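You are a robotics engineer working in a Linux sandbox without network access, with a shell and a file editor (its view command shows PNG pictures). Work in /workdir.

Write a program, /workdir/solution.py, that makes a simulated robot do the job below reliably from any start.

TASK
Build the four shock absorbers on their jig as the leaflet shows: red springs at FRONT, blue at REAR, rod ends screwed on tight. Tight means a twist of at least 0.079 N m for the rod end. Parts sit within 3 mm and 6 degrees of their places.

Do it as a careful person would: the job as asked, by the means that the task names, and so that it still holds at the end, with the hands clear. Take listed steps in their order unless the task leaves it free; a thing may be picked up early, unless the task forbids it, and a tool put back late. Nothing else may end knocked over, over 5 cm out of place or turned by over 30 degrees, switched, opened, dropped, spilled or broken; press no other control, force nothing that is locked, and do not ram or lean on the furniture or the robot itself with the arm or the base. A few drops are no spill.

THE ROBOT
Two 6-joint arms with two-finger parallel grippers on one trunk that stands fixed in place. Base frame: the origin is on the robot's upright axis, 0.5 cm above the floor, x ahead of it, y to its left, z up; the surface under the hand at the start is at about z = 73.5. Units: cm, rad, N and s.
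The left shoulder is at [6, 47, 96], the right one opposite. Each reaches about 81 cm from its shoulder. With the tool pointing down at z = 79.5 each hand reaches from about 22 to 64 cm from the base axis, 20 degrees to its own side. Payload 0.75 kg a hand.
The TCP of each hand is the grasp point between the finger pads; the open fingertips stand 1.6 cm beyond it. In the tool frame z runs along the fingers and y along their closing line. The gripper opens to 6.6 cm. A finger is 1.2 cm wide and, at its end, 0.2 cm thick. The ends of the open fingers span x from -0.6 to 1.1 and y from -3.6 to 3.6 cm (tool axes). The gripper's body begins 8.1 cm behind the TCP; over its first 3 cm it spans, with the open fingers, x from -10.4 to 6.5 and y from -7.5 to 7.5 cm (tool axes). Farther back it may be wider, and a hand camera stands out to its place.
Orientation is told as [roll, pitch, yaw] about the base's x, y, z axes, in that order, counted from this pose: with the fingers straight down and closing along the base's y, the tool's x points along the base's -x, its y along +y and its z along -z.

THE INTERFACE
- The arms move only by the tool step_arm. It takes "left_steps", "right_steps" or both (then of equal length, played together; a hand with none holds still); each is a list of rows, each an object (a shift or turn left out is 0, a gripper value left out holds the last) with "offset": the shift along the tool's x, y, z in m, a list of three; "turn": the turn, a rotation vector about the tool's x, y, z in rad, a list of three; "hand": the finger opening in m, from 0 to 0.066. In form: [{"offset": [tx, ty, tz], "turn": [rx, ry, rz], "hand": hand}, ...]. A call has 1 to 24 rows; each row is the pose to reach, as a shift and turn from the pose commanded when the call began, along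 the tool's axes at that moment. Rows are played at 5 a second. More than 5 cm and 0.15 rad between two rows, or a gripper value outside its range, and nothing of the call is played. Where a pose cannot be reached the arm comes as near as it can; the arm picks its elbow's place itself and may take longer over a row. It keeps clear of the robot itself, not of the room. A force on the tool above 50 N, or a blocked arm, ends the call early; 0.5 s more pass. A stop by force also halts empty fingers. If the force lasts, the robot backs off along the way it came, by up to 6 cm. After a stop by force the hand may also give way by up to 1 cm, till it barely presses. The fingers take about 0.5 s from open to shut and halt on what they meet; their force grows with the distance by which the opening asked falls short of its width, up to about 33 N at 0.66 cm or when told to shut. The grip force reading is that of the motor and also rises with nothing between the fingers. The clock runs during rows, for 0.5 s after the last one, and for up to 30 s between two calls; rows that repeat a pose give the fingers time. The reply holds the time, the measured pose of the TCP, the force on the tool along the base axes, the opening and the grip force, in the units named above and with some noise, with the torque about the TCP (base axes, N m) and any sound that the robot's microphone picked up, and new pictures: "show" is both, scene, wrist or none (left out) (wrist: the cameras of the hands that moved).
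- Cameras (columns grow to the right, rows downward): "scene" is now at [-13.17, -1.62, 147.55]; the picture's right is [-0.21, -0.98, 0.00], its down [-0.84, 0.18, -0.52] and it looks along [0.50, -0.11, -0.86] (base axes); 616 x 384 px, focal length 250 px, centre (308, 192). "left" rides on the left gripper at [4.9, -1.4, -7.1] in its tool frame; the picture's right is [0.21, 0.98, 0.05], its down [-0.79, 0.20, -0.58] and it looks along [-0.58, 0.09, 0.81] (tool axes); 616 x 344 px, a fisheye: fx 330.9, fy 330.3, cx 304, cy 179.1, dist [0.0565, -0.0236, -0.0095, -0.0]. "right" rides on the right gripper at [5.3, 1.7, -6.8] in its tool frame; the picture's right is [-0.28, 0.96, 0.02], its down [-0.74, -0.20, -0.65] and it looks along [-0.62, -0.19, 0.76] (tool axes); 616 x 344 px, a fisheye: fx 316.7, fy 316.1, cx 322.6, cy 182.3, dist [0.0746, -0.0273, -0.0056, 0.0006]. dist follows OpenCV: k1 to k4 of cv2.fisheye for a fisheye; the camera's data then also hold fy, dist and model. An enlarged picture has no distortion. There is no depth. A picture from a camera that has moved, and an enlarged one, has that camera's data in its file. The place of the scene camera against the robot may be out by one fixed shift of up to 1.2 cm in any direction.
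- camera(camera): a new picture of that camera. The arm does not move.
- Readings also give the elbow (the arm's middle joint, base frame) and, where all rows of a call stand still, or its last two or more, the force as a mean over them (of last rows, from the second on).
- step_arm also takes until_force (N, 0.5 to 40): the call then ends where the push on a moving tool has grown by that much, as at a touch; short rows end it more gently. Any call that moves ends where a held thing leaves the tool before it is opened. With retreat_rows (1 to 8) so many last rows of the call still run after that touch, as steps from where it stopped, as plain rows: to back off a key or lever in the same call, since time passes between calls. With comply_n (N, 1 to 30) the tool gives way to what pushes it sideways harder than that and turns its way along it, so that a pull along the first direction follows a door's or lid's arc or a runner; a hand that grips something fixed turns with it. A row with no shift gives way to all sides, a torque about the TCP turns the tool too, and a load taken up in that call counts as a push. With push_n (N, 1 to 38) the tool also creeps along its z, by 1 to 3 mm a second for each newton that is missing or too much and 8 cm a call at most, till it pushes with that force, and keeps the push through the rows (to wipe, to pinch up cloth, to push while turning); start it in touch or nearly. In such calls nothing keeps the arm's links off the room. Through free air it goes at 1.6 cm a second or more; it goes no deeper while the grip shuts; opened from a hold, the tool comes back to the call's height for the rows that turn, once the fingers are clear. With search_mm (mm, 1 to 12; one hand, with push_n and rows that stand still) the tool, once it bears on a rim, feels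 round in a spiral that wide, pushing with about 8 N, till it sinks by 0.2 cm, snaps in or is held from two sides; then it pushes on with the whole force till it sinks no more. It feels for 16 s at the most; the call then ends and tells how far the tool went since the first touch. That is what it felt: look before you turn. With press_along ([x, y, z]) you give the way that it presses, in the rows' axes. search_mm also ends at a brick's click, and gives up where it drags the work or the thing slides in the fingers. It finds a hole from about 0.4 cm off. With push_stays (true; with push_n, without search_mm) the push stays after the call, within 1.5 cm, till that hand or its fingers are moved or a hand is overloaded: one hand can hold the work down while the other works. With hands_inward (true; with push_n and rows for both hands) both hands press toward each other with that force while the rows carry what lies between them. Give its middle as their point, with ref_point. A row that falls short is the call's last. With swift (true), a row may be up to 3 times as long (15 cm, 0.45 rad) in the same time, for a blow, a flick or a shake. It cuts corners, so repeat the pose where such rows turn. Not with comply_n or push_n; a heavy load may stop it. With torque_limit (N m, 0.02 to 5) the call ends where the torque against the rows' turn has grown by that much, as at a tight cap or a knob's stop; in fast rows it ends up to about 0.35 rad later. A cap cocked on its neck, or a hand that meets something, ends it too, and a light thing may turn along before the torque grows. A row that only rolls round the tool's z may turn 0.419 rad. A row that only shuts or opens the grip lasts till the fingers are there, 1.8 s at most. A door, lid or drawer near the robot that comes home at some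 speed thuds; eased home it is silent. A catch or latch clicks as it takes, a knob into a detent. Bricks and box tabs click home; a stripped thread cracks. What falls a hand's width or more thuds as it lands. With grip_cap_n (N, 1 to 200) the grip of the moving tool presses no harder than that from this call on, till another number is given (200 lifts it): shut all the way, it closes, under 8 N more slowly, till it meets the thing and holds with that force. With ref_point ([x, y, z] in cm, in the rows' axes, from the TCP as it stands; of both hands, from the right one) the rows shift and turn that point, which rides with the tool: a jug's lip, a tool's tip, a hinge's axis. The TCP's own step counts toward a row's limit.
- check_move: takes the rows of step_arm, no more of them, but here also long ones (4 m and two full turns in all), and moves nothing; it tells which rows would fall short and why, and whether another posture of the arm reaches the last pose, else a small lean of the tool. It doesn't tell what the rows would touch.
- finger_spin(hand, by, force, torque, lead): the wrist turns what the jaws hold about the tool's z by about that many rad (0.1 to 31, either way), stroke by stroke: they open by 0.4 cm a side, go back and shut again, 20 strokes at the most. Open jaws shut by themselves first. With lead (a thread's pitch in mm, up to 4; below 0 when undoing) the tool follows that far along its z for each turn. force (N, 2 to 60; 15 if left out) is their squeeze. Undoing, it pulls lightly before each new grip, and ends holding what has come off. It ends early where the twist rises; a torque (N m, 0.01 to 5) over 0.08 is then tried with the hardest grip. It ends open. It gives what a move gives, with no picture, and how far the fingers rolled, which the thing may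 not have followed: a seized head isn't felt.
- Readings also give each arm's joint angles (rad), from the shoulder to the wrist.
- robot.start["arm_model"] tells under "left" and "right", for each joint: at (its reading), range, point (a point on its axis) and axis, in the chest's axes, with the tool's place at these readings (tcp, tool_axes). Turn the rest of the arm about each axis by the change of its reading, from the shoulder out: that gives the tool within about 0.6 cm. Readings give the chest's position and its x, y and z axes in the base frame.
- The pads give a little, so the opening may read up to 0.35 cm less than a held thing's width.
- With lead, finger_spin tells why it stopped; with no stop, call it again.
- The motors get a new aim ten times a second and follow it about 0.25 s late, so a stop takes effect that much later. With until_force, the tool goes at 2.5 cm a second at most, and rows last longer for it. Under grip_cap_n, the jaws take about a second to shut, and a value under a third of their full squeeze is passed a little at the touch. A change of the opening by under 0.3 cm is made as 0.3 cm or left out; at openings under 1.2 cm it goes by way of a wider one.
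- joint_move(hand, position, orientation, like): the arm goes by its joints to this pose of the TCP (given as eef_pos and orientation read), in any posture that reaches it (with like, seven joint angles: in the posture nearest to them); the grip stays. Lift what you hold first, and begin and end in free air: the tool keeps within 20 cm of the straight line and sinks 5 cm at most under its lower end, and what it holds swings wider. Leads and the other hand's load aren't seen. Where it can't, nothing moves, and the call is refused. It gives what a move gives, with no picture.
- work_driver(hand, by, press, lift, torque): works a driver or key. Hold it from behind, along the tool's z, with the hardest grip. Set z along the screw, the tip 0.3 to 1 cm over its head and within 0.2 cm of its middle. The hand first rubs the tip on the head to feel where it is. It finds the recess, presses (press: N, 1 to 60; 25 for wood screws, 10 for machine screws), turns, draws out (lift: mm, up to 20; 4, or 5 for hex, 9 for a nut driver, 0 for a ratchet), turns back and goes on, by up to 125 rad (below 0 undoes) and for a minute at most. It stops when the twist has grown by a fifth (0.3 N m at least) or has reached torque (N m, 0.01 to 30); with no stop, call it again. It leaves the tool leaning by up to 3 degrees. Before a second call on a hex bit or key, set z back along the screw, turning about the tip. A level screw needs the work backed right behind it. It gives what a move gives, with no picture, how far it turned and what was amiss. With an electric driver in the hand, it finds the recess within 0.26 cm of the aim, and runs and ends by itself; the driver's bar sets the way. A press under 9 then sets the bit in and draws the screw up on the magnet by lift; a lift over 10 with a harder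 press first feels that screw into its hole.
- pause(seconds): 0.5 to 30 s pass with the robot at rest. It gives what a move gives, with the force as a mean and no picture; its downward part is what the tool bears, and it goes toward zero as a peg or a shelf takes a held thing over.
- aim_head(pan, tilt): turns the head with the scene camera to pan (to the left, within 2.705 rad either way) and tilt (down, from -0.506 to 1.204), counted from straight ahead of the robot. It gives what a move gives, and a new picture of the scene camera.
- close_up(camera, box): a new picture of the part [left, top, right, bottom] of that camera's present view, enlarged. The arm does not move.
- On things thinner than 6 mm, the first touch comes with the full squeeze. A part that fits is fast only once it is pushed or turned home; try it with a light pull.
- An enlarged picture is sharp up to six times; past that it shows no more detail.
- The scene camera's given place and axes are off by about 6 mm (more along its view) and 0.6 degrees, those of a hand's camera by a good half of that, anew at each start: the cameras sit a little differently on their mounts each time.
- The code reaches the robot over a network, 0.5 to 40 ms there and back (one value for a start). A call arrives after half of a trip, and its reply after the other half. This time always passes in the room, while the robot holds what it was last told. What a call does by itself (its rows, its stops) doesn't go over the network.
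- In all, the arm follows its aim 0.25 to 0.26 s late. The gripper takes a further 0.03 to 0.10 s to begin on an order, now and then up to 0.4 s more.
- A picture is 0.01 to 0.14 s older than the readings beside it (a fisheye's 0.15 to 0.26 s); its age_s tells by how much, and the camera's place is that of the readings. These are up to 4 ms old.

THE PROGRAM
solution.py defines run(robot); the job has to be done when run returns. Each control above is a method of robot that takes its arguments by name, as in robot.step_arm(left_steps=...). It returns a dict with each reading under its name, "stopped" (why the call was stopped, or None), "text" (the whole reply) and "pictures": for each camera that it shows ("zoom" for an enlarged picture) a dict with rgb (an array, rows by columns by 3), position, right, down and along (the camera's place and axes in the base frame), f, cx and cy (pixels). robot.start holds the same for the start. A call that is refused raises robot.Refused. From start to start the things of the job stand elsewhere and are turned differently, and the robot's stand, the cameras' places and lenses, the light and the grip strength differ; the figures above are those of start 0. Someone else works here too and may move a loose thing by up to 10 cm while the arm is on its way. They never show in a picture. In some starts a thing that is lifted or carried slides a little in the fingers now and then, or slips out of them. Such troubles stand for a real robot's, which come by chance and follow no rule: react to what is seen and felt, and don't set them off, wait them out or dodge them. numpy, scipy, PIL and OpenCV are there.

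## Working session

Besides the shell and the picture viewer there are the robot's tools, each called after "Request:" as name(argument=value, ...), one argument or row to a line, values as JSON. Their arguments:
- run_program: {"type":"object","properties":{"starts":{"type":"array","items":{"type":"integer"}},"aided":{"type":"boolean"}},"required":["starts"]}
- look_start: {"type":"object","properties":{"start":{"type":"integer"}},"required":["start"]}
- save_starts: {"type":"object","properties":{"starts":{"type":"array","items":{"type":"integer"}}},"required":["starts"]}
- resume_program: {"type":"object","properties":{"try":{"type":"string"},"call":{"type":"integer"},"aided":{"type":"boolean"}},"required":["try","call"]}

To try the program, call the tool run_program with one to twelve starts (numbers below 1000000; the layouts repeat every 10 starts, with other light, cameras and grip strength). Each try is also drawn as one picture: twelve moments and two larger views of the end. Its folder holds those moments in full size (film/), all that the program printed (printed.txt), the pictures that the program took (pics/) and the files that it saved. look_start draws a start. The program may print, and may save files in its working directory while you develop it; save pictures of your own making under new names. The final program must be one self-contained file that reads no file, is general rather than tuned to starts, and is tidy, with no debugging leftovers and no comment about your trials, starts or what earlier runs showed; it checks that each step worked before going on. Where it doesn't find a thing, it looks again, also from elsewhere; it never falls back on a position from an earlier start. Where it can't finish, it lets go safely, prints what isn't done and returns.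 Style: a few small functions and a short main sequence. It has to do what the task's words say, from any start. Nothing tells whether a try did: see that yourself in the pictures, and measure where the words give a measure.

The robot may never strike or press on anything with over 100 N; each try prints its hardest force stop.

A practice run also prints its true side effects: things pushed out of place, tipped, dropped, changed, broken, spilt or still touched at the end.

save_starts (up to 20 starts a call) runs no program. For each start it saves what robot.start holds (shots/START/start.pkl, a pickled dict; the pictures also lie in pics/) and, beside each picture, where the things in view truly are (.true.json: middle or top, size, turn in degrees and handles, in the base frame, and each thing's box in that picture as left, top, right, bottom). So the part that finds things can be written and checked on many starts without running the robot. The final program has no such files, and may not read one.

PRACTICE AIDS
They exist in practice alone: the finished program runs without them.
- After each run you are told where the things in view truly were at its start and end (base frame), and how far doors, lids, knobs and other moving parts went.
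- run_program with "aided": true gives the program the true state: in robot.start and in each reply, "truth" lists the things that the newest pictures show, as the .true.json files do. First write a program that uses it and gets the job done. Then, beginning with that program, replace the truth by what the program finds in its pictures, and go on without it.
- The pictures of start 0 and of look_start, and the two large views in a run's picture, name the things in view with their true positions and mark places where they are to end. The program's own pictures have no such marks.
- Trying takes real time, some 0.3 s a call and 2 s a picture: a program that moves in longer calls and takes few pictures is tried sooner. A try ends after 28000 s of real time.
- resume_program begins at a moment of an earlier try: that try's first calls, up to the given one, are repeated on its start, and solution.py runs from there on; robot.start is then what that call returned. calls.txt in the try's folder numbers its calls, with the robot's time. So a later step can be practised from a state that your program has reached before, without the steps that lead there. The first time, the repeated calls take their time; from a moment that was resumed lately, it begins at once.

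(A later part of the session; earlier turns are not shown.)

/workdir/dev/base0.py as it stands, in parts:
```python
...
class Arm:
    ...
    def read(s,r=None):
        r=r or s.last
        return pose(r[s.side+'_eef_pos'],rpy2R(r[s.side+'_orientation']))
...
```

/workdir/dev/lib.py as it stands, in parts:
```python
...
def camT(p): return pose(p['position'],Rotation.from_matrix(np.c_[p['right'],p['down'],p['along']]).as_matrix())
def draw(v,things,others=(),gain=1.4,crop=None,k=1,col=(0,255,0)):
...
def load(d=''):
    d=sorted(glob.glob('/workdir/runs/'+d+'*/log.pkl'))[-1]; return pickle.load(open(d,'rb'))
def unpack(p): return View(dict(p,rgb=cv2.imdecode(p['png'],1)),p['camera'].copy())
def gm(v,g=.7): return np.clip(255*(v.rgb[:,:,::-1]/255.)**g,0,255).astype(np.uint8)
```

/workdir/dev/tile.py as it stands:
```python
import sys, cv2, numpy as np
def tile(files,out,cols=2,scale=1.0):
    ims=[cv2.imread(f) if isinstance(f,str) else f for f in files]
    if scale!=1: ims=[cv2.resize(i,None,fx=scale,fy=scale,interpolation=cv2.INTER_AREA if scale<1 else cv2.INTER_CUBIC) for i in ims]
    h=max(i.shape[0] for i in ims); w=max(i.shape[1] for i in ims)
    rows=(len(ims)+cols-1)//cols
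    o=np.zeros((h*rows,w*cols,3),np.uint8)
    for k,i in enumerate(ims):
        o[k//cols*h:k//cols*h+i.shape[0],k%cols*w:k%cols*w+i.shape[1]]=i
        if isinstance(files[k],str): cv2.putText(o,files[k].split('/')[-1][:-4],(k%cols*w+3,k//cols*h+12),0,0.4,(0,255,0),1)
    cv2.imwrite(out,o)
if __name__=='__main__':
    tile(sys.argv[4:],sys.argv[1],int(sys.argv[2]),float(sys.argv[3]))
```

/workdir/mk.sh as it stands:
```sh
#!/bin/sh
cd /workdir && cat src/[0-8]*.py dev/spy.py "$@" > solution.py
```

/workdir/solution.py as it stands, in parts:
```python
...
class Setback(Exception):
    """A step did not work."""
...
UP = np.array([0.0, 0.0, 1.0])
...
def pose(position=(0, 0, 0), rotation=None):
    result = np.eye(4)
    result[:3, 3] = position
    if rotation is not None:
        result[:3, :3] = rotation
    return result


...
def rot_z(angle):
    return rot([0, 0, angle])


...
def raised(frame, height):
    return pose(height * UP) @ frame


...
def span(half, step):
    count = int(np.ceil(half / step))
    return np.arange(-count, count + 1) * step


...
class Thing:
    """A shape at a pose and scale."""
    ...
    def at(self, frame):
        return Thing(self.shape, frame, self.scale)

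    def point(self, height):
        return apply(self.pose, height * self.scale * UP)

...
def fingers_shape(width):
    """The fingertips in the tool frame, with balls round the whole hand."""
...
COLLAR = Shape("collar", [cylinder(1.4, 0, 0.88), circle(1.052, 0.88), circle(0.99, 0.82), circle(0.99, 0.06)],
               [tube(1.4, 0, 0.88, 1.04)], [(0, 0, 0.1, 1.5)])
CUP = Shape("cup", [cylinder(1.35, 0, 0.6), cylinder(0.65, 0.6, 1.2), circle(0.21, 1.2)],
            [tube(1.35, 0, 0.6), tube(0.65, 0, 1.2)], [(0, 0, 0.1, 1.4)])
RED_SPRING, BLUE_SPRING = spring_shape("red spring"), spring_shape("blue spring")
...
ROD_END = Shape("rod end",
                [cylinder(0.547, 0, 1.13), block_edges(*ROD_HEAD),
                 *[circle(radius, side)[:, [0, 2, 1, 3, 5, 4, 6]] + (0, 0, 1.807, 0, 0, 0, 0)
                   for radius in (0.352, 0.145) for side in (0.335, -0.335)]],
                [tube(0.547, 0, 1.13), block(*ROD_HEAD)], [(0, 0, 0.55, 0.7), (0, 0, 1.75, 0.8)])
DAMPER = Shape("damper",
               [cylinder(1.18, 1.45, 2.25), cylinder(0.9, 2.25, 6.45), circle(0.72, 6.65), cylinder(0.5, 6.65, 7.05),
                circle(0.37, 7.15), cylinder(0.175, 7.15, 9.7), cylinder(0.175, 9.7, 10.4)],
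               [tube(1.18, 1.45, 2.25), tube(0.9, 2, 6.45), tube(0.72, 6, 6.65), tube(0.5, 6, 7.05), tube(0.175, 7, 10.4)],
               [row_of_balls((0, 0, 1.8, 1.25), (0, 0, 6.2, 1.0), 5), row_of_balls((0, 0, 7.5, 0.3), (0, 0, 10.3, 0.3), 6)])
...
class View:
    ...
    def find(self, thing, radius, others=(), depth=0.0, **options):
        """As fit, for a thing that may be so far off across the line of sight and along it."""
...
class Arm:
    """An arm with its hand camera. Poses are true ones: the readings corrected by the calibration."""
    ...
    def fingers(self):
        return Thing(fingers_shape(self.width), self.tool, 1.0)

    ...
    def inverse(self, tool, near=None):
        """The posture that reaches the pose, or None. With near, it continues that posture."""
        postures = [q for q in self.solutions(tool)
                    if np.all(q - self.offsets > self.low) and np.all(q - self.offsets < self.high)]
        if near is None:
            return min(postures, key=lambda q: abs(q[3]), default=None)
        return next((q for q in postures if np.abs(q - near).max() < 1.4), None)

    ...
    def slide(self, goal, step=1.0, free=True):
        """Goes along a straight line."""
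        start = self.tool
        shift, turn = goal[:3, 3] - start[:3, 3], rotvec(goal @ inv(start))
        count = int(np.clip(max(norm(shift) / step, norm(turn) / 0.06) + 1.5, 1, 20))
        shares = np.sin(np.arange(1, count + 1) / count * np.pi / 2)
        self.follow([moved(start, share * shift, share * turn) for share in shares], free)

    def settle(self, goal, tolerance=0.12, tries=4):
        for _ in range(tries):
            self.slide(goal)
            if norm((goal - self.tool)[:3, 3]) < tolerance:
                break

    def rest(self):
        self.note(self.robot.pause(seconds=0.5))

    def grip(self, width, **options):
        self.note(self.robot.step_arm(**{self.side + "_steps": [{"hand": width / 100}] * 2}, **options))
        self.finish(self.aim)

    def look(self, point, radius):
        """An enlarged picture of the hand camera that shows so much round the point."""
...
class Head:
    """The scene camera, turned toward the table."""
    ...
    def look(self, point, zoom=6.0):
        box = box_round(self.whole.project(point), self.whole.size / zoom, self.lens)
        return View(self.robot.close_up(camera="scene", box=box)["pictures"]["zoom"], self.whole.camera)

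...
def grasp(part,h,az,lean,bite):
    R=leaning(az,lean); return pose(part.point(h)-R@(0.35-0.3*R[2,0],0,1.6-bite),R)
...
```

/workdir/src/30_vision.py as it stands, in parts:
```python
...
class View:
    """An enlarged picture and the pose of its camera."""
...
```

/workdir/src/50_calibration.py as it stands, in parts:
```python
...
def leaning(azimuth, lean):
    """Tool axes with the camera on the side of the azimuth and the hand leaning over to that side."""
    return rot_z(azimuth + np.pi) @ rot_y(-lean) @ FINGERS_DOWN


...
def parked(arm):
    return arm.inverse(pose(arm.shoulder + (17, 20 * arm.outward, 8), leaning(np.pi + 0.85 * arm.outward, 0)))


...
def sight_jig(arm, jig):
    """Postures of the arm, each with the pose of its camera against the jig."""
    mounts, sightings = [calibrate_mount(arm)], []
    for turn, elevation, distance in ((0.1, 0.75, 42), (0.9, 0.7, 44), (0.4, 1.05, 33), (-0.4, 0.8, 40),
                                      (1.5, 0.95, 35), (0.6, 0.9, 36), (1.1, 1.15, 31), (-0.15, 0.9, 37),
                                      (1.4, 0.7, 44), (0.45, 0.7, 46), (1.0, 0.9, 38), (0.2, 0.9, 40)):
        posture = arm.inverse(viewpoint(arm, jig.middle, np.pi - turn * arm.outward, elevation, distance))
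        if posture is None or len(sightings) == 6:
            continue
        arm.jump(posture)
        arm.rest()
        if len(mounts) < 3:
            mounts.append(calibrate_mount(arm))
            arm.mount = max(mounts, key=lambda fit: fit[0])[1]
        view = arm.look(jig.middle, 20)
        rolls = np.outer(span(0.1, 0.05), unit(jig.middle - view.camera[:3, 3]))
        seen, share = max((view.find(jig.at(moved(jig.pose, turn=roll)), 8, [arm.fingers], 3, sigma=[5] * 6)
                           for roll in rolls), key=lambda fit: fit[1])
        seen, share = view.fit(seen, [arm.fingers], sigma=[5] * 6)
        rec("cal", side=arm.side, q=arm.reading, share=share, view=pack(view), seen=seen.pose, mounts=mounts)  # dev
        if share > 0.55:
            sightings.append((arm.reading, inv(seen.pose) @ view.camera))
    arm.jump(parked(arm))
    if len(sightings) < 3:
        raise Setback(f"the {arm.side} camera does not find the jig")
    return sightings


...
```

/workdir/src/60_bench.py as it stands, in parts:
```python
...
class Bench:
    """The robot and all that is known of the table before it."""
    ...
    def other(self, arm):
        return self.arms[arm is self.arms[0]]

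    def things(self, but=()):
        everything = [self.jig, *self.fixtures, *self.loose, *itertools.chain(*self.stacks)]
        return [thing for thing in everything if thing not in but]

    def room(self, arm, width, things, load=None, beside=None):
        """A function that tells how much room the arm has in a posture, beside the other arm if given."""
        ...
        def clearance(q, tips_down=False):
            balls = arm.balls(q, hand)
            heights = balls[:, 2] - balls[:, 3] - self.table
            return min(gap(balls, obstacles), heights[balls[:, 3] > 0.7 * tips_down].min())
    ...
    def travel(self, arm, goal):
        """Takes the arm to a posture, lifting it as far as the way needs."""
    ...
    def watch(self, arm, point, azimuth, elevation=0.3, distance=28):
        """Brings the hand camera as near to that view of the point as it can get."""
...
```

View /workdir/dev/a.png

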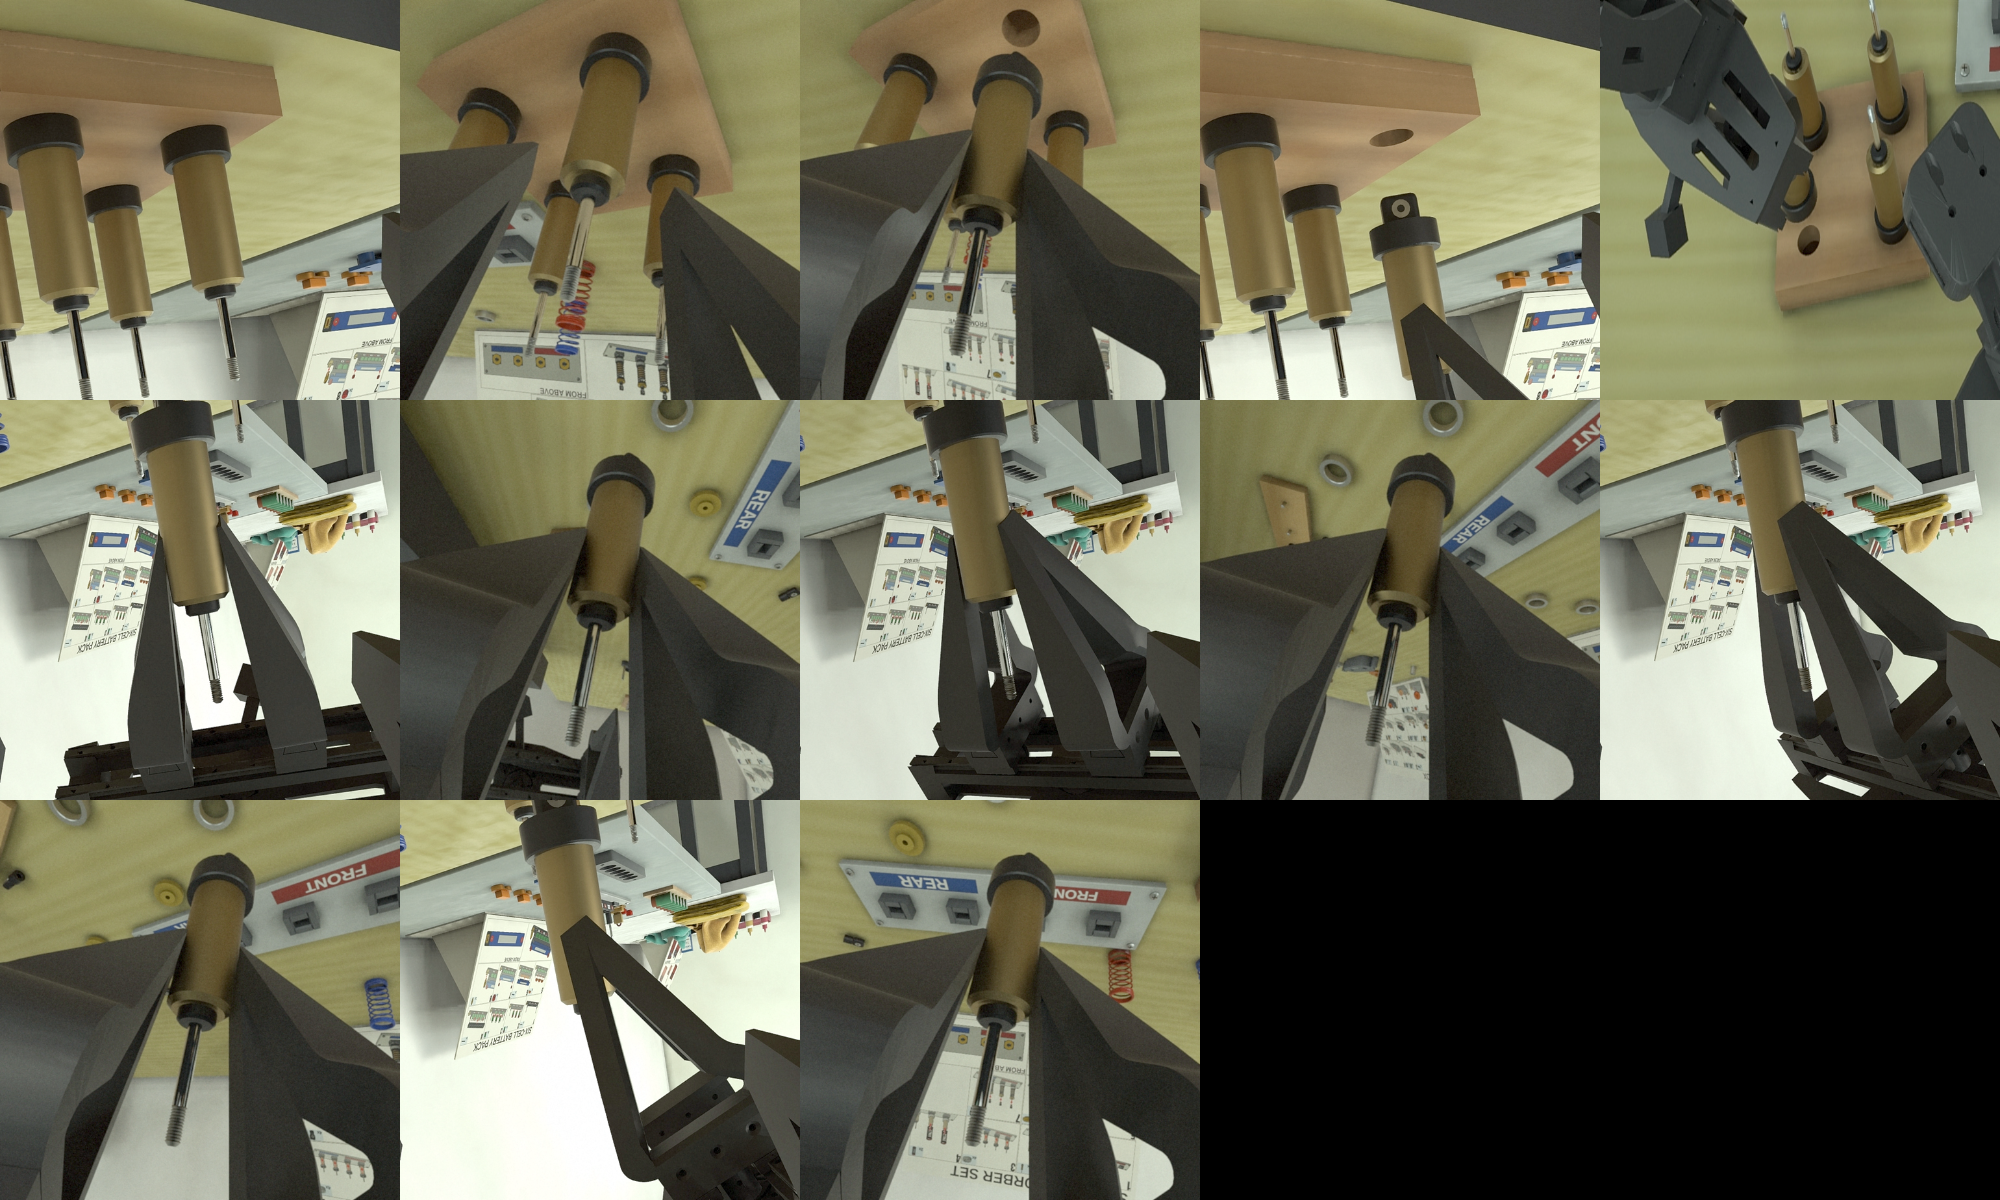

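```bash
cd /workdir/dev && cat > v.py <<'E'
from lib import *
for s in range(10):
    d=pickle.load(open(f'../runs/004_start{s}/survey.pkl','rb'))
    if s==0: print(type(d), d.keys() if isinstance(d,dict) else (len(d),type(d[0]), d[0].keys() if isinstance(d[0],dict) else len(d[0])))
P=pickle.load(open('parts0.pkl','rb')); print(type(P),len(P)); 
x=P[0] if isinstance(P,list) else next(iter(P.items())); print({k:(type(v) if not isinstance(v,(str,float,int)) else v) for k,v in x.items()} if isinstance(x,dict) else [type(y) for y in x])
E
python3 v.py; cat sf2.py | head -30
```

```text
<class 'list'> (13, <class 'tuple'>, 2)
<class 'tuple'> 2
from sf1 import *
def initpx(i,px,z,build,g,Rs,H):
    p=PICS[i]; v=View(p,camT(p)); c=v.on_level(np.array(px,float),z)[0]; C=[]
    for R in Rs:
        T=pose(c,R)@pose([0,0,-H*S]); th=Thing(build(g,None),T,S)
        ax=np.linalg.svd((c-v.camera[:3,3])[None])[2]; sh=grid(span(3,.5),span(.4,.05),span(.4,.05))@ax
        sc=v.scan(th,sh,3); C.append((sc.max(),th.at(moved(T,sh[sc.argmax()]))))
    C.sort(key=lambda c:-c[0]); th,q=max([v.fit(c[1],reach=6,sigma=(1,1,1,.1,.1,.2)) for c in C[:3]],key=lambda c:c[1]); return dict(v=v,T=th.pose,s=S)
def damper(g,_):
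    Rc,z0,z1,Rb,z2,r3,z3,r4,z4,r5,z5,rr,z6,rt,H=g
    return Shape('d',[circle(Rc,z0,40),circle(Rc,z1,40),side(Rc,z0,z1,4),circle(Rb,z1,30),side(Rb,z1,z2,20),circle(Rb,z2,36),circle(r3,z3,30),circle(r4,z4,24),circle(r5,z5,20),side(rr,z5,z6,14),side(rt,z6,H,6),circle(rt,z6,8),circle(rt,H,12)],
      [turned([(z0,Rc-.02),(z1-.01,Rc-.02),(z1-.009,Rb-.02),(z2,Rb-.02),(z3,r3-.02),(z4,r4-.02),(z5-.01,r5-.02),(z5-.009,rr-.02),(H-.01,rr-.02)],0)])
if __name__=='__main__':
  g=[.5,1.1,.65,.3,2.3,.15,.3,.12,1.7,.2,1.1]
  lie=[rot_z(a)@rot([1.68,0,0]) for a in np.arange(0,6.2,.3)]; up=[rot_z(a) for a in np.arange(0,3.1,.3)]
  obs=[initpx(8,(326,305),74,rod,g,lie,1.15),initpx(9,(232,250),74,rod,g,lie,1.15),initpx(10,(288,208),74,rod,g,lie,1.15),initpx(11,(330,340),74,rod,g,lie,1.15),
    initpx(12,(432,220),75.6,rod,g,up,1.15),initpx(12,(180,246),75.6,rod,g,up,1.15),initpx(13,(350,210),75.6,rod,g,up,1.15),initpx(14,(128,286),75.6,rod,g,up,1.15)]
  g=shapefit(rod,g,[0,1,2,3,5,6,7,8,9,10],obs,widths=(4,3,2,1.5,1,1)); print(g,[(round(o['q'],2),round(o['res'],2),round(np.degrees(tilt(o['T'])),1)) for o in obs])
  ims=[draw(o['v'],[Thing(rod(g,None),o['T'],S)],crop=200,k=1.5,gain=2) for o in obs]
  tile(ims,'a.png',4)
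  g=[1.2,1.2,1.9,.87,6.0,.6,6.35,.52,6.7,.35,6.8,.17,9.3,.17,10]
  obs=[initpx(16,(281,120),80.6,damper,g,[np.eye(3)],6.2),initpx(16,(259,322),80.6,damper,g,[np.eye(3)],6.2),initpx(17,(219,247),80.6,damper,g,[np.eye(3)],6.2),initpx(17,(300,112),80.6,damper,g,[np.eye(3)],6.2),initpx(18,(318,176),80.6,damper,g,[np.eye(3)],6.2)]
  g=shapefit(damper,g,[0,1,2,4,5,6,7,8,9,10,11,12,13],obs,widths=(6,4,3,2,1.5,1,1)); print(g,[(round(o['q'],2),round(o['res'],2),round(np.degrees(tilt(o['T'])),1)) for o in obs])
  tile([draw(o['v'],[Thing(damper(g,None),o['T'],S)],crop=300,k=1.4,gain=1.6) for o in obs],'b.png',3)Traceback (most recent call last):
  File "/workdir/dev/v.py", line 6, in <module>
    x=P[0] if isinstance(P,list) else next(iter(P.items())); print({k:(type(v) if not isinstance(v,(str,float,int)) else v) for k,v in x.items()} if isinstance(x,dict) else [type(y) for y in x])
                                                ^^^^^^^
AttributeError: 'tuple' object has no attribute 'items'
```

```bash
cd /workdir/dev && head -8 sf1.py && cat > v.py <<'E'
from lib import *
ALL={}
for s in range(10):
    d=pickle.load(open(f'../runs/004_start{s}/survey.pkl','rb'))
    T={}
    for a,b in d:
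        for x in (a,b):
            tr=x.get('truth') if isinstance(x,dict) else x if isinstance(x,list) else None
            for t in tr or []:
                if isinstance(t,dict): T[(t['name'],*t['centre'])]=t
    ALL[s]=list(T.values())
    print('L',s)
    for n in sorted({k[0] for k in T}):
        ts=[t for t in T.values() if t['name']==n]
        if any(w in n for w in('damper','collar','spring','rod end','jig','block','rack')):
            print('  ',n[:12],ts[0]['size'],' '.join('%.0f,%.0f'%tuple(t['centre'][:2])+('/y%d'%t['yaw'] if n in('rod end','damper') or 'jig' in n else '')+('/t%d'%t['tilt'] if t['tilt'] else '') for t in ts))
pickle.dump(ALL,open('truth10.pkl','wb'))
print(sorted({t['name'] for s in ALL for t in ALL[s]}))
E
python3 v.py
```

```text
from lib import *
LOG,PICS=pickle.load(open('parts0.pkl','rb'))
S=1.047
def side(r,a,b,n): return line((0,0,a),(0,0,b),n,r)
def collar(g,_):
    R,ri,rc,h,hc=g
    return Shape('collar',[circle(R,h,48),circle(R,0,48),circle(rc,h,40),circle(ri,h-hc,40),circle(ri,hc,40),side(R,0,h,4)],[turned([(0,R-.02),(h-0.02,R-.02)],rc+.01)])
def cup(g,_):
L 0
   blue coil sp [2.6, 2.6, 5.8] 68,26 60,-4
   damper [2.6, 2.6, 10.4] 47,26/y67 53,23/y37 45,20/y-139 51,18/y-157
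   preload coll [2.8, 2.8, 0.9] 51,-30 47,-24 66,-20 40,-44
   red coil spr [2.6, 2.6, 5.8] 66,10 65,3
   yellow sprin [2.7, 2.7, 1.2] 36,6 63,-8 28,-4 55,-10
L 1
   blue coil sp [2.6, 2.6, 5.7] 51,29 52,25
   damper [2.6, 2.6, 10.4] 37,17/y-158 43,18/y-122 38,11/y-22 44,12/y143
   preload coll [2.8, 2.8, 0.9] 65,7 66,-25 65,-8 53,-41
   red coil spr [2.6, 2.6, 5.7] 56,15 62,2
   rod end [1.4, 1.1, 2.4] 51,-24/y-86/t98
   yellow sprin [2.7, 2.7, 1.2] 64,-39 57,-37 72,-21 42,-10
L 2
   blue coil sp [2.5, 2.5, 5.5] 61,25 53,17
   damper [2.5, 2.5, 10.0] 35,22/y-41 40,20/y45 33,16/y-117 39,14/y31
   preload coll [2.7, 2.7, 0.8] 55,-17 30,-30 52,-44 58,-49
   red coil spr [2.5, 2.5, 5.5] 47,13 56,-4
   yellow sprin [2.6, 2.6, 1.1] 38,-18 57,-22 67,-28 67,-36
L 3
   blue coil sp [2.5, 2.5, 5.5] 62,5 53,20
   damper [2.4, 2.4, 10.0] 35,22/y126 41,22/y-24 36,16/y122 42,16/y158
   preload coll [2.7, 2.7, 0.8] 36,-2 60,-14 31,-11 65,-11
   red coil spr [2.5, 2.5, 5.5] 64,25 53,10
   yellow sprin [2.6, 2.6, 1.1] 43,-22 44,-46 64,-23 40,-9
L 4
   blue coil sp [2.8, 2.8, 6.3] 54,33 60,5
   damper [2.8, 2.8, 11.4] 46,26/y-148 53,24/y30 45,20/y-49 51,18/y-15
   preload coll [3.1, 3.1, 1.0] 42,-48 67,-32 64,-23 31,-30
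   red coil spr [2.8, 2.8, 6.3] 60,-0 68,10
   yellow sprin [3.0, 3.0, 1.3] 42,-10 59,-9 53,-46 57,-35
L 5
   blue coil sp [2.6, 2.6, 5.8] 63,-5 52,18
   damper [2.6, 2.6, 10.6] 38,18/y-91 44,20/y12 40,12/y-165 46,14/y-60
   preload coll [2.9, 2.9, 0.9] 61,-32 59,-22 62,-13 26,-32
   red coil spr [2.6, 2.6, 5.8] 53,30 60,19
   yellow sprin [2.8, 2.8, 1.2] 29,-37 57,-46 33,-24 60,-37
L 6
   blue coil sp [2.5, 2.5, 5.5] 66,8 60,17
   damper [2.4, 2.4, 10.0] 44,32/y-21 49,36/y-147 49,28/y-95 53,32/y63
   preload coll [2.7, 2.7, 0.8] 61,-16 54,-30 48,-40 61,-37
   red coil spr [2.5, 2.5, 5.5] 60,36 65,21
   rod end [1.3, 1.0, 2.3] 42,-9/y-50/t98 49,-14/y88
   yellow sprin [2.6, 2.6, 1.1] 42,-4 62,-7 33,-19 61,6
L 7
   blue coil sp [2.8, 2.8, 6.3] 68,-22 63,-3
   damper [2.8, 2.8, 11.3] 40,5/y-71 46,7/y-27 42,-1/y2 49,1/y127
   preload coll [3.1, 3.1, 1.0] 37,-12 43,-32 62,-33 63,-49
   red coil spr [2.8, 2.8, 6.3] 58,-0 47,15
   yellow sprin [3.0, 3.0, 1.3] 62,-40 50,-65 31,-60 64,-24
L 8
   blue coil sp [2.5, 2.5, 5.6] 60,-2 66,2
   damper [2.5, 2.5, 10.0] 43,20/y40 49,22/y-147 45,15/y143 51,17/y-22
   preload coll [2.7, 2.7, 0.9] 62,-7 31,-16 67,-24 67,-38
   red coil spr [2.5, 2.5, 5.6] 69,23 62,25
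   rod end [1.3, 1.0, 2.3] 49,-30/y53
   yellow sprin [2.7, 2.7, 1.1] 57,-10 37,-7 32,-6 61,-40
L 9
   blue coil sp [2.6, 2.6, 5.9] 57,7 63,43
   damper [2.6, 2.6, 10.6] 42,29/y-36 48,27/y-113 40,23/y-6 46,21/y-5
   preload coll [2.9, 2.9, 0.9] 34,-36 38,-5 60,-34 38,-14
   red coil spr [2.6, 2.6, 5.9] 72,18 56,18
   yellow sprin [2.8, 2.8, 1.2] 40,2 57,-42 57,-15 62,-22
['blue coil spring', 'damper', 'preload collar', 'red coil spring', 'rod end', 'yellow spring cup']
```

```bash
cd /workdir/dev && cat > v.py <<'E'
from lib import *
LOG,PICS=pickle.load(open('parts0.pkl','rb'))
print(len(PICS))
ims=[]
for i,p in enumerate(PICS[:20]):
    im=cv2.resize(gm(View(p,camT(p))),(380,380)); cv2.putText(im,str(i),(5,20),0,.7,(0,255,0),2); ims.append(im)
tile(ims,'a.png',5)
E
python3 v.py
```

```text
31
```

View /workdir/dev/a.png

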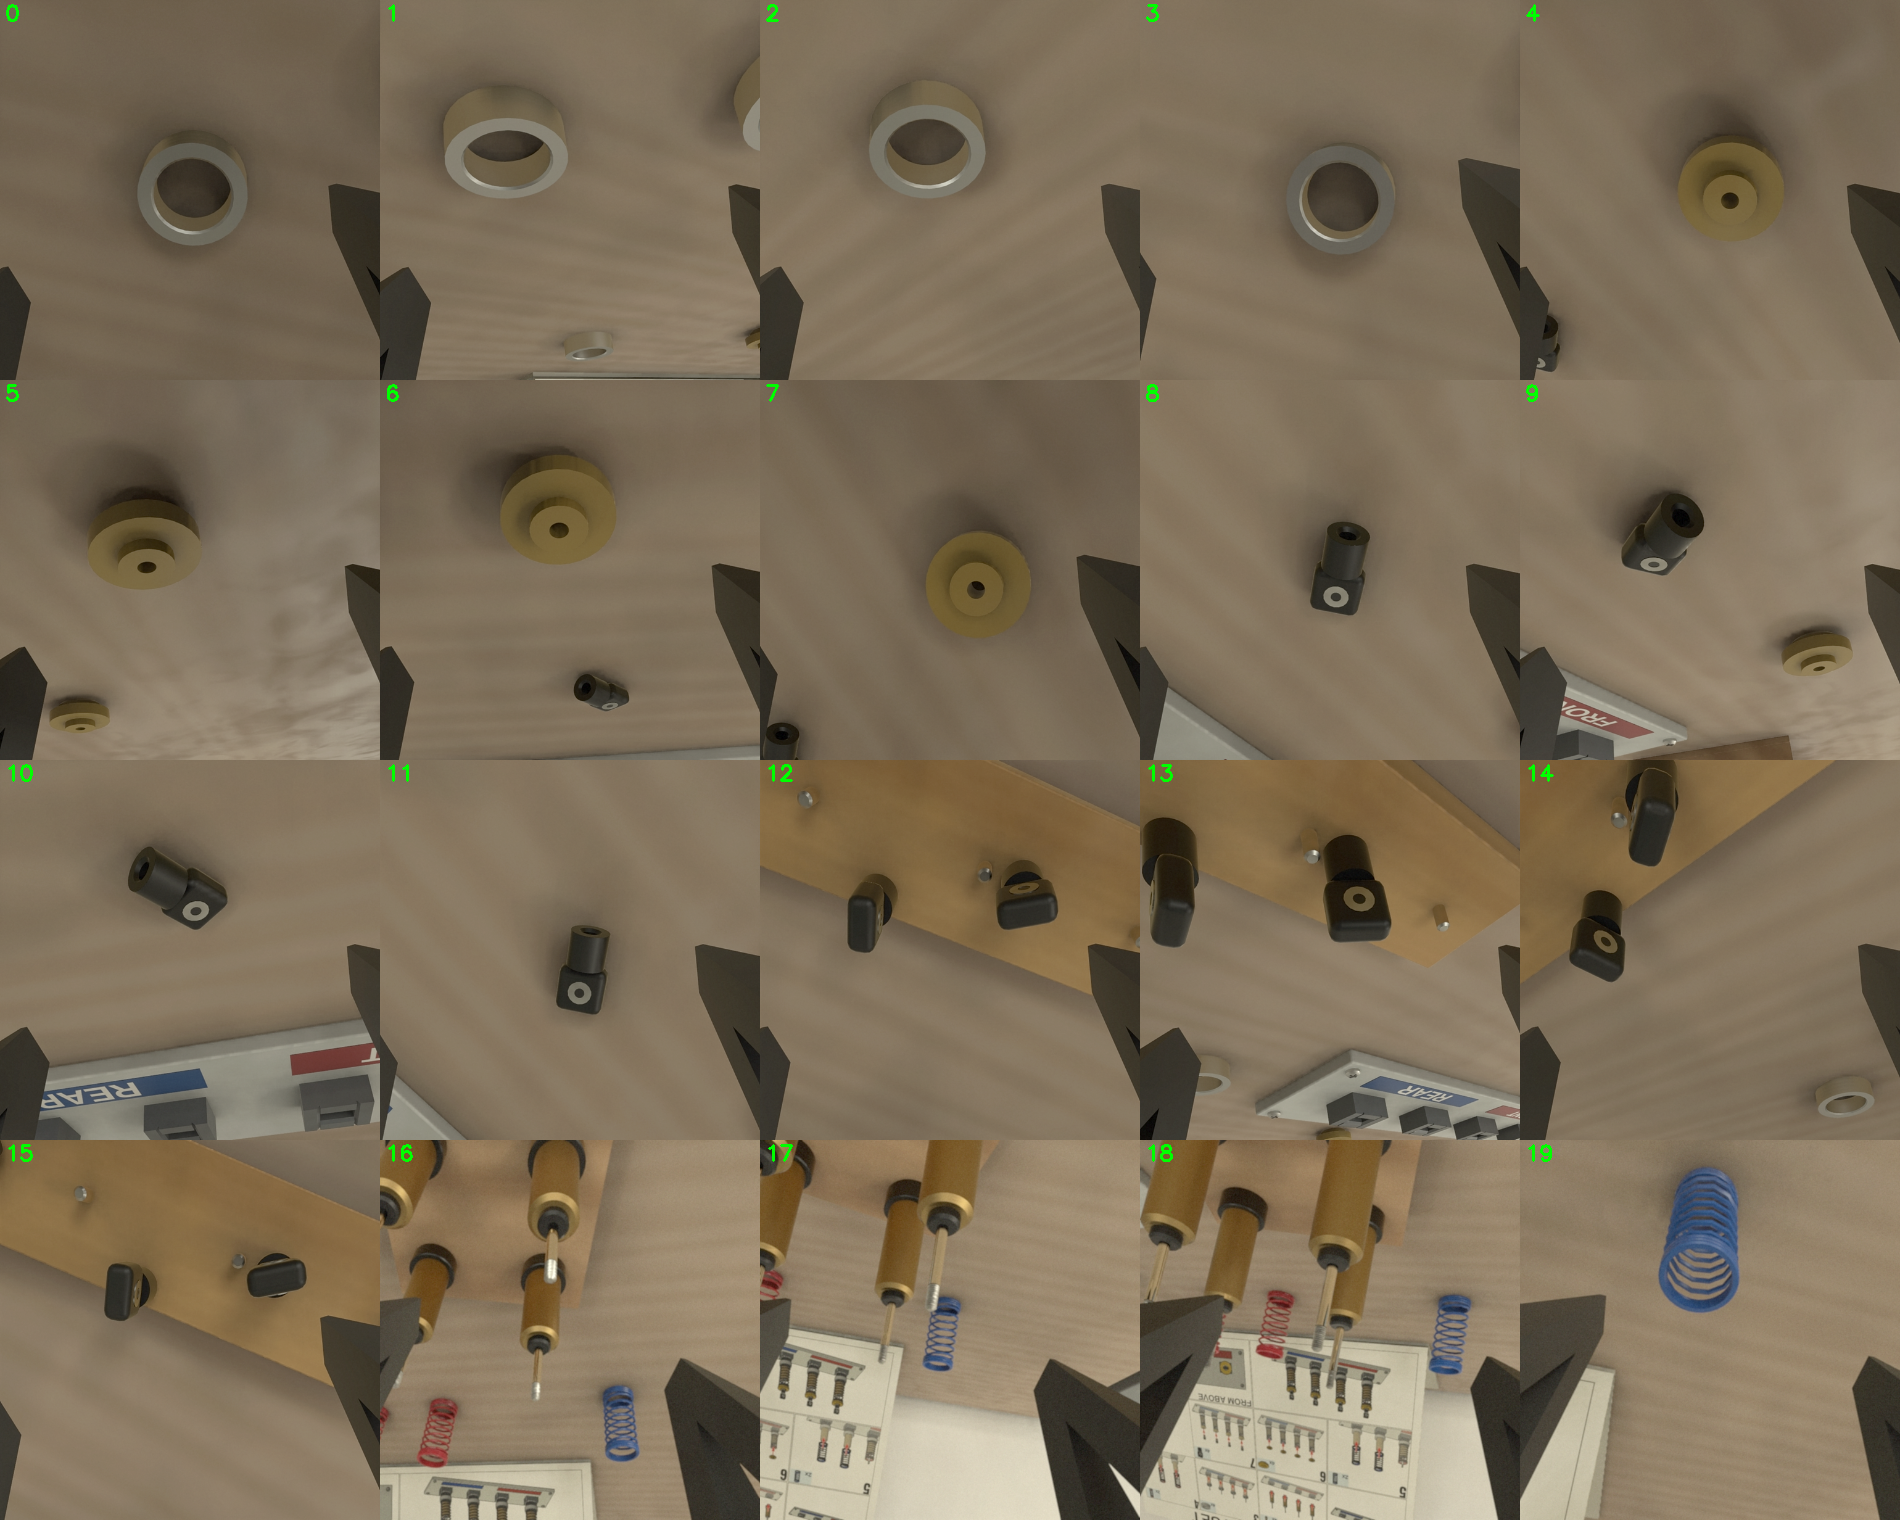

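```bash
cd /workdir && python3 - <<'E'
import re
p='src/50_calibration.py'; s=open(p).read()
s=s.replace("(0.4, 1.05, 33), (-0.4, 0.8, 40),","(0.5, 0.9, 36), (-0.4, 0.8, 40),").replace("(1.5, 0.95, 35), (0.6, 0.9, 36), (1.1, 1.15, 31), (-0.15, 0.9, 37),","(1.5, 0.95, 35), (0.5, 0.55, 38), (1.1, 0.95, 33), (-0.15, 0.9, 37),")
s=re.sub(r'.*rec\("cal".*\n','',s)
open(p,'w').write(s)
p='src/60_bench.py'; s=open(p).read().rstrip()+"\n\n\n"; open(p,'w').write(s)
E
cat > src/70_grasps.py <<'E'
# ---------------------------------------------------------------- choosing grasps

AZIMUTHS, LEANS = np.arange(24) * np.pi / 12, span(2.1, 0.15)
# For each kind of part: the height of the pinch, how far the fingertips reach past it, and the width.
HOLDS = {DAMPER: (5.5, 0.8, 1.9), COLLAR: (0.45, 0.3, 2.86), RED_SPRING: (5.2, 0.6, 2.62),
         BLUE_SPRING: (5.2, 0.6, 2.62), CUP: (0.5, 0.3, 2.8), ROD_END: (1.85, 0.35, 1.4)}


def opening(part):
    return HOLDS[part.shape][2] * part.scale + 1.3


def backed(tool, distance):
    return tool @ pose(-distance * UP)


def hand_at(part, azimuth, lean, height=None):
    """The tool pose that pinches the part on its axis."""
    usual, bite, _ = HOLDS[part.shape]
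    axes = part.pose[:3, :3] @ leaning(azimuth, lean)
    return pose(part.point(height or usual) - axes @ (0.35 - 0.3 * axes[2, 0], 0, 1.6 - bite), axes)


def ease(arm, clearance, tools):
    """How freely the arm passes through the poses: 1 at best, below 0 where it cannot."""
    q, result = None, 1.0
    for tool in tools:
        q = arm.inverse(tool, q)
        if q is None or result < 0:
            return -1.0
        margin = min(np.min(q - arm.offsets - arm.low), np.min(arm.high + arm.offsets - q))
        result = min(result, margin / 0.3 - 0.15, abs(q[4]) / 0.3 - 0.4, clearance(q, True) / 1.2 - 0.1)
    return result


def rate_grasps(arm, clearance, part, lift, height=None):
    """The ease of each azimuth and lean for coming to the part and lifting it so far."""
    rates = np.full((len(AZIMUTHS), len(LEANS)), -1.0)
    for (i, azimuth), (j, lean) in itertools.product(enumerate(AZIMUTHS), enumerate(LEANS)):
        tool = hand_at(part, azimuth, lean, height)
        if tool[2, 2] < 0.05 and abs(tool[2, 1]) < 0.14:
            rate = ease(arm, clearance, [tool, backed(tool, 5), raised(tool, lift)])
            rates[i, j] = rate * (1 - 0.3 * abs(np.arcsin(-tool[2, 0]) - 0.4))
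    return rates


def best_grasp(rates):
    i, j = np.unravel_index(rates.argmax(), rates.shape)
    return AZIMUTHS[i], LEANS[j]


E
cat > src/75_handling.py <<'E'
# ---------------------------------------------------------------- taking and leaving parts

def sight(arm, thing, radius, others=(), depth=0.0, sigma=(1, 1, 1, 0.01, 0.01, 0.1)):
    """The thing where this hand camera sees it."""
    view = arm.look(thing.middle, max(0.45 * thing.shape.height, 1.6) * thing.scale + radius + 0.4)
    found, share = view.find(thing, radius, [arm.fingers, *others], depth, sigma=sigma)
    if share < 0.3:
        raise Setback(f"the {thing.shape.name} is not where it was expected")
    return found


def inspect_load(arm, radius=0.5):
    """Finds how the part sits in the fingers."""
    held = sight(arm, arm.held, radius, sigma=(0.2, 0.2, 0.2, 0.03, 0.03, 0.1))
    arm.load = held.at(inv(arm.tool) @ held.pose)


def take(bench, arm, part, grasp):
    """Comes up to the part, looking at it twice on the way, and shuts the fingers on it."""
    arm.grip(opening(part) + 1)
    bench.travel(arm, arm.inverse(backed(hand_at(part, *grasp), 5)))
    arm.rest()
    part = sight(arm, part, 1.5, depth=1)
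    arm.slide(backed(hand_at(part, *grasp), 2.5))
    arm.grip(opening(part))
    part = sight(arm, part, 0.3)
    arm.settle(hand_at(part, *grasp))
    miss = (arm.tool - hand_at(part, *grasp))[:3, 3]  # dev
    arm.grip(0)
    print("take", arm.side, part.shape.name, np.degrees(grasp[:2]).round(), part.pose[:3, 3], "miss", miss, arm.width)  # dev
    if arm.width < 0.3:
        raise Setback(f"the {arm.side} hand missed the {part.shape.name}")
    arm.load = part.at(inv(arm.tool) @ part.pose)


def pick(bench, arm, part, grasp):
    take(bench, arm, part, grasp)
    bench.loose.remove(part)
    arm.slide(raised(arm.tool, 3))
    inspect_load(arm)


def leave(arm):
    """Lets go of the part and backs away from it."""
    part = arm.held
    arm.grip(opening(part))
    arm.load = None
    arm.slide(backed(arm.tool, 4))
    return part


E
cat > dev/spy.py <<'E'
# ---- development only
import pickle, time, traceback
REC = []
def rec(tag, **kw):
    REC.append(dict(tag=tag, call=SPY.n, clock=SPY.clock, **kw))
class Spy:
    def __init__(s, robot):
        s._r = robot; s.start = robot.start; s.Refused = robot.Refused; s.n = 0; s.truth = []; s.clock = 0; s.seen = []; s.calls = []
    def __getattr__(s, name):
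        def call(**kw):
            s.n += 1; r = getattr(s._r, name)(**kw); s.clock = r.get('clock', s.clock)
            if r.get('pictures') and r.get('truth') is not None: s.truth = r['truth']; s.seen += r['truth']
            if name == 'close_up': s.cam = kw['camera']
            else: s.calls.append((s.n, name, kw, {k: v for k, v in r.items() if k not in ('pictures', 'truth')}))
            return r
        return call
def pack(v):
    if not hasattr(v, 'packed'): v.packed = dict(png=cv2.imencode('.jpg', v.rgb, [cv2.IMWRITE_JPEG_QUALITY, 95, cv2.IMWRITE_JPEG_SAMPLING_FACTOR, cv2.IMWRITE_JPEG_SAMPLING_FACTOR_444])[1], f=v.focal, cx=v.centre[0], cy=v.centre[1], camera=v.camera.copy())
    return v.packed
def pt(t): return (t.shape.name if t.shape.name != 'fingers' else 2 * abs(t.shape.edges[80, 1]) + .02, t.pose.copy(), t.scale)
_find = View.find
def find_spy(s, thing, radius, others=(), depth=0.0, **o):
    r = _find(s, thing, radius, others, depth, **o)
    rec('find', view=pack(s), cam=SPY.cam, thing=pt(thing), found=pt(r[0]), share=r[1], others=[pt(t) for t in others], radius=radius, depth=depth, o=o, truth=SPY.truth)
    return r
View.find = find_spy
def state(b):
    arms = [{k: (pt(v) if isinstance(v, Thing) else v) for k, v in vars(a).items() if k not in ('robot', 'reply')} for a in b.arms]
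    return pickle.dumps(dict(arms=arms, lens=b.head.lens, cam=b.head.whole.camera, jig=pt(b.jig), table=b.table, loose=[pt(t) for t in b.loose], fixtures=[pt(t) for t in b.fixtures], stacks=[[pt(t) for t in s] for s in b.stacks], n=SPY.n))
def mark(b, name): rec('mark', name=name, state=state(b)); print('--', name, 'call', SPY.n, 't', round(SPY.clock))
def ut(p): return p and Thing({s.name: s for s in globals().values() if isinstance(s, Shape)}[p[0]] if isinstance(p[0], str) else fingers_shape(p[0]), p[1].copy(), p[2])
def restore(robot, text):
    import base64, zlib
    s = pickle.loads(zlib.decompress(base64.b64decode(text))); b = Bench.__new__(Bench); b.arms = []; SPY.n = s['n']; r = robot.start
    for d in s['arms']:
        a = Arm.__new__(Arm); vars(a).update(d); a.robot = robot; a.load = ut(a.load); a.reply = r; a.lens['rgb'] = np.zeros((344, 616, 3), np.uint8); b.arms.append(a)
    b.head = Head.__new__(Head); b.head.robot = robot; b.head.lens = s['lens']; s['lens']['rgb'] = np.full((384, 616, 3), 128, np.uint8); b.head.whole = View(s['lens'], s['cam'])
    b.jig = ut(s['jig']); b.scale = b.jig.scale; b.table = s['table']; b.loose = [ut(p) for p in s['loose']]; b.fixtures = [ut(p) for p in s['fixtures']]; b.stacks = [[ut(p) for p in x] for x in s['stacks']]
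    return b
def run(robot):
    global SPY
    np.set_printoptions(precision=2, suppress=True, linewidth=200)
    SPY = Spy(robot); t0 = time.time()
    try: main(SPY)
    except Exception: print(traceback.format_exc()[-900:])
    finally:
        pickle.dump((REC, SPY.calls), open('log.pkl', 'wb')); print('real time', round(time.time() - t0), 'cpu', round(time.process_time()), 'sim', round(SPY.clock))
E
cat > dev/exp.py <<'E'
NAMES={'damper':DAMPER,'preload collar':COLLAR,'red coil spring':RED_SPRING,'blue coil spring':BLUE_SPRING,'yellow spring cup':CUP,'rod end':ROD_END}
def from_truth(b,robot):
    for t in {(t['name'],*t['centre']):t for t in robot.start['truth']+robot.seen}.values():
        if t['name'] in NAMES and not t['tilt']:
            b.loose.append(Thing(NAMES[t['name']],pose((*t['centre'][:2],t['foot_top_z'][0]),rot_z(np.radians(t['yaw']))),b.scale))
    z=min(t.pose[2,3] for t in b.loose); print('table',round(b.table,2),z,len(b.loose))
    for t in b.loose: t.pose[2,3]+=b.table-z
def shot(tag,cam,point,r,**kw):
    v=cam.look(point,r); rec(tag,view=pack(v),point=point,side=getattr(cam,'side','scene'),**kw); return v
E
cat > dev/m1.py <<'E'
def main(robot):
    b=Bench(robot); from_truth(b,robot); L,R=b.arms; rec('pan',view=pack(b.overview)); mark(b,'calibrated')
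    for shape,arm in ((DAMPER,L),(BLUE_SPRING,L),(CUP,R),(COLLAR,R)):
        o=b.other(arm)
        p=min((t for t in b.loose if t.shape is shape),key=lambda t:norm(t.middle-arm.shoulder))
        r=rate_grasps(arm,b.room(arm,opening(p),b.things([p])),p,3); g=best_grasp(r); print(r.max())
        take(b,arm,p,g); T0=arm.tool; b.loose.remove(p); arm.slide(raised(T0,3)); inspect_load(arm)
        P=np.array([36,0,b.table+20])
        b.watch(o,P-2*UP,o.outward*1.7,0.0,17)
        for a,l in ((1.5,0),(2.3,0),(2.9,0),(1.6,.5),(2.2,.7),(1.6,-.4)):
            T=pose(P,leaning(a*arm.outward,g[1]+l)); T[:3,3]-=T[:3,:3]@arm.load.middle; q=arm.inverse(T)
            if q is None: continue
            try: b.travel(arm,q)
            except Setback: continue
            arm.rest()
            for c,rad in [(arm.held.middle,shape.height*.55+1.7)]+[(arm.held.point(.8),2.5)]*(shape is DAMPER):
                shot('show',o,c,rad,thing=pt(arm.held),others=[pt(arm.fingers)])
        b.travel(o,parked(o)); b.travel(arm,arm.inverse(raised(T0,3))); arm.settle(raised(T0,1.5)); arm.slide(T0); b.loose.append(leave(arm)); b.travel(arm,parked(arm))
E
cat >> dev/lib.py <<'E'

SH={s.name:s for s in list(globals().values()) if isinstance(s,Shape)}
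def ut(p): return p and Thing(SH[p[0]] if isinstance(p[0],str) else fingers_shape(p[0]),p[1].copy(),p[2])
def show(recs,out='a.png',cols=5,size=400,gain=1.4,key='found',dots=True):
    ims=[]
    for r in recs:
        v=unpack(r['view']); th=[ut(r[key])] if key in r and dots else []
        im=draw(v,th,[ut(o) for o in r.get('others',())],gain=gain,k=size/v.size.max())
        if r.get('cam',r.get('side'))!='scene': im=im[::-1,::-1].copy()
        cv2.putText(im,'%d %s %.2f'%(r['call'],r.get('cam',r.get('side',''))[:1],r.get('share',0)),(3,14),0,.5,(255,0,255),1); ims.append(im)
    tile(ims,out,cols)
E
./mk.sh dev/exp.py dev/m1.py; python3 -c "
exec(open('solution.py').read()); print(2*abs(fingers_shape(3.0).edges[80,1])+.02)"
```

```text
3.0
```

Request:
run_program(
  starts=[5],
  aided=true,
)

```text
start 5: the program ran to its end; ended at 91 s after 94 calls; force stops 0; side effects: sk damper0 is still touched; picture: runs/016_start5/film.png
truly, at the start (base frame, cm): damper middle [37.8, 18.1, 79.3], turned -91.0 degrees; preload collar middle [61.2, -32.0, 73.8], turned -27.0 degrees; red coil spring middle [52.8, 29.6, 76.3], turned -86.0 degrees; yellow spring cup middle [28.6, -37.2, 74.0], turned -180.0 degrees; damper middle [43.8, 20.0, 79.3], turned 12.0 degrees; preload collar middle [59.2, -22.4, 73.8], turned 172.0 degrees; red coil spring middle [60.0, 19.4, 76.3], turned -73.0 degrees; yellow spring cup middle [56.8, -45.5, 74.0], turned 34.0 degrees; damper middle [39.7, 12.0, 79.3], turned -165.0 degrees; preload collar middle [61.7, -13.2, 73.8], turned -34.0 degrees; blue coil spring middle [63.1, -4.6, 76.3], turned -110.0 degrees; yellow spring cup middle [33.2, -23.6, 74.0], turned 32.0 degrees; damper middle [45.8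, 14.0, 79.3], turned -60.0 degrees; preload collar middle [25.7, -31.5, 73.8], turned 140.0 degrees; blue coil spring middle [51.5, 18.4, 76.3], turned -102.0 degrees; yellow spring cup middle [60.2, -36.7, 74.0], turned -134.0 degrees
truly, at the end (base frame, cm): damper middle [35.3, -1.0, 94.2], turned -88.0 degrees; red coil spring middle [52.8, 29.6, 76.3], turned -86.0 degrees; yellow spring cup middle [28.6, -37.2, 74.0], turned -180.0 degrees; damper middle [43.9, 20.1, 79.3], turned 12.0 degrees; preload collar middle [59.2, -22.4, 73.8], turned 172.0 degrees; red coil spring middle [60.0, 19.4, 76.3], turned -73.0 degrees; damper middle [39.7, 12.0, 79.3], turned -165.0 degrees; preload collar middle [61.7, -13.2, 73.8], turned -34.0 degrees; blue coil spring middle [63.1, -4.6, 76.3], turned -110.0 degrees; yellow spring cup middle [33.2, -23.6, 74.0], turned 32.0 degrees; damper middle [45.8, 14.0, 79.3], turned -60.0 degrees; preload collar middle [25.7, -31.5, 73.8], turned 140.0 degrees; blue coil spring middle [51.5, 18.4, 76.3], turned -102.0 degrees; bleeding block middle [41.8, 16.0, 74.3], turned -72.0 degrees; peg strip middle [45.9, -35.0, 74.2], turned -127.0 degrees
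jig [50.56 -4.81 74.17] 0.994 [6, 6] 0.42
table 73.59 73.4 16
-- calibrated call 61 t 59
0.985
take left damper [180.  26.] [37.98 19.2  74.47] miss [ 0.06 -0.03  0.06] 1.84
joint_move(
              ~~~~~~~~~~~~~~~~~~~~~^
        hand=self.side, position=aim[:3, 3].tolist(),
        ^^^^^^^^^^^^^^^^^^^^^^^^^^^^^^^^^^^^^^^^^^^^^
        orientation=Rotation.from_matrix(aim[:3, :3] @ FINGERS_DOWN).as_euler("xyz").tolist(),
        ^^^^^^^^^^^^^^^^^^^^^^^^^^^^^^^^^^^^^^^^^^^^^^^^^^^^^^^^^^^^^^^^^^^^^^^^^^^^^^^^^^^^^^
        like=np.insert((angles - self.zeros) * self.signs, 2, 0).tolist()))
        ^^^^^^^^^^^^^^^^^^^^^^^^^^^^^^^^^^^^^^^^^^^^^^^^^^^^^^^^^^^^^^^^^^
  File "solution.py", line 880, in call
    s.n += 1; r = getattr(s._r, name)(**kw); s.clock = r.get('clock', s.clock)
                  ~~~~~~~~~~~~~~~~~~~^^^^^^
           ~~~~~~~~~~~~^^
Refused: it found no way there; nothing moved

real time 74 cpu 10 sim 91
```

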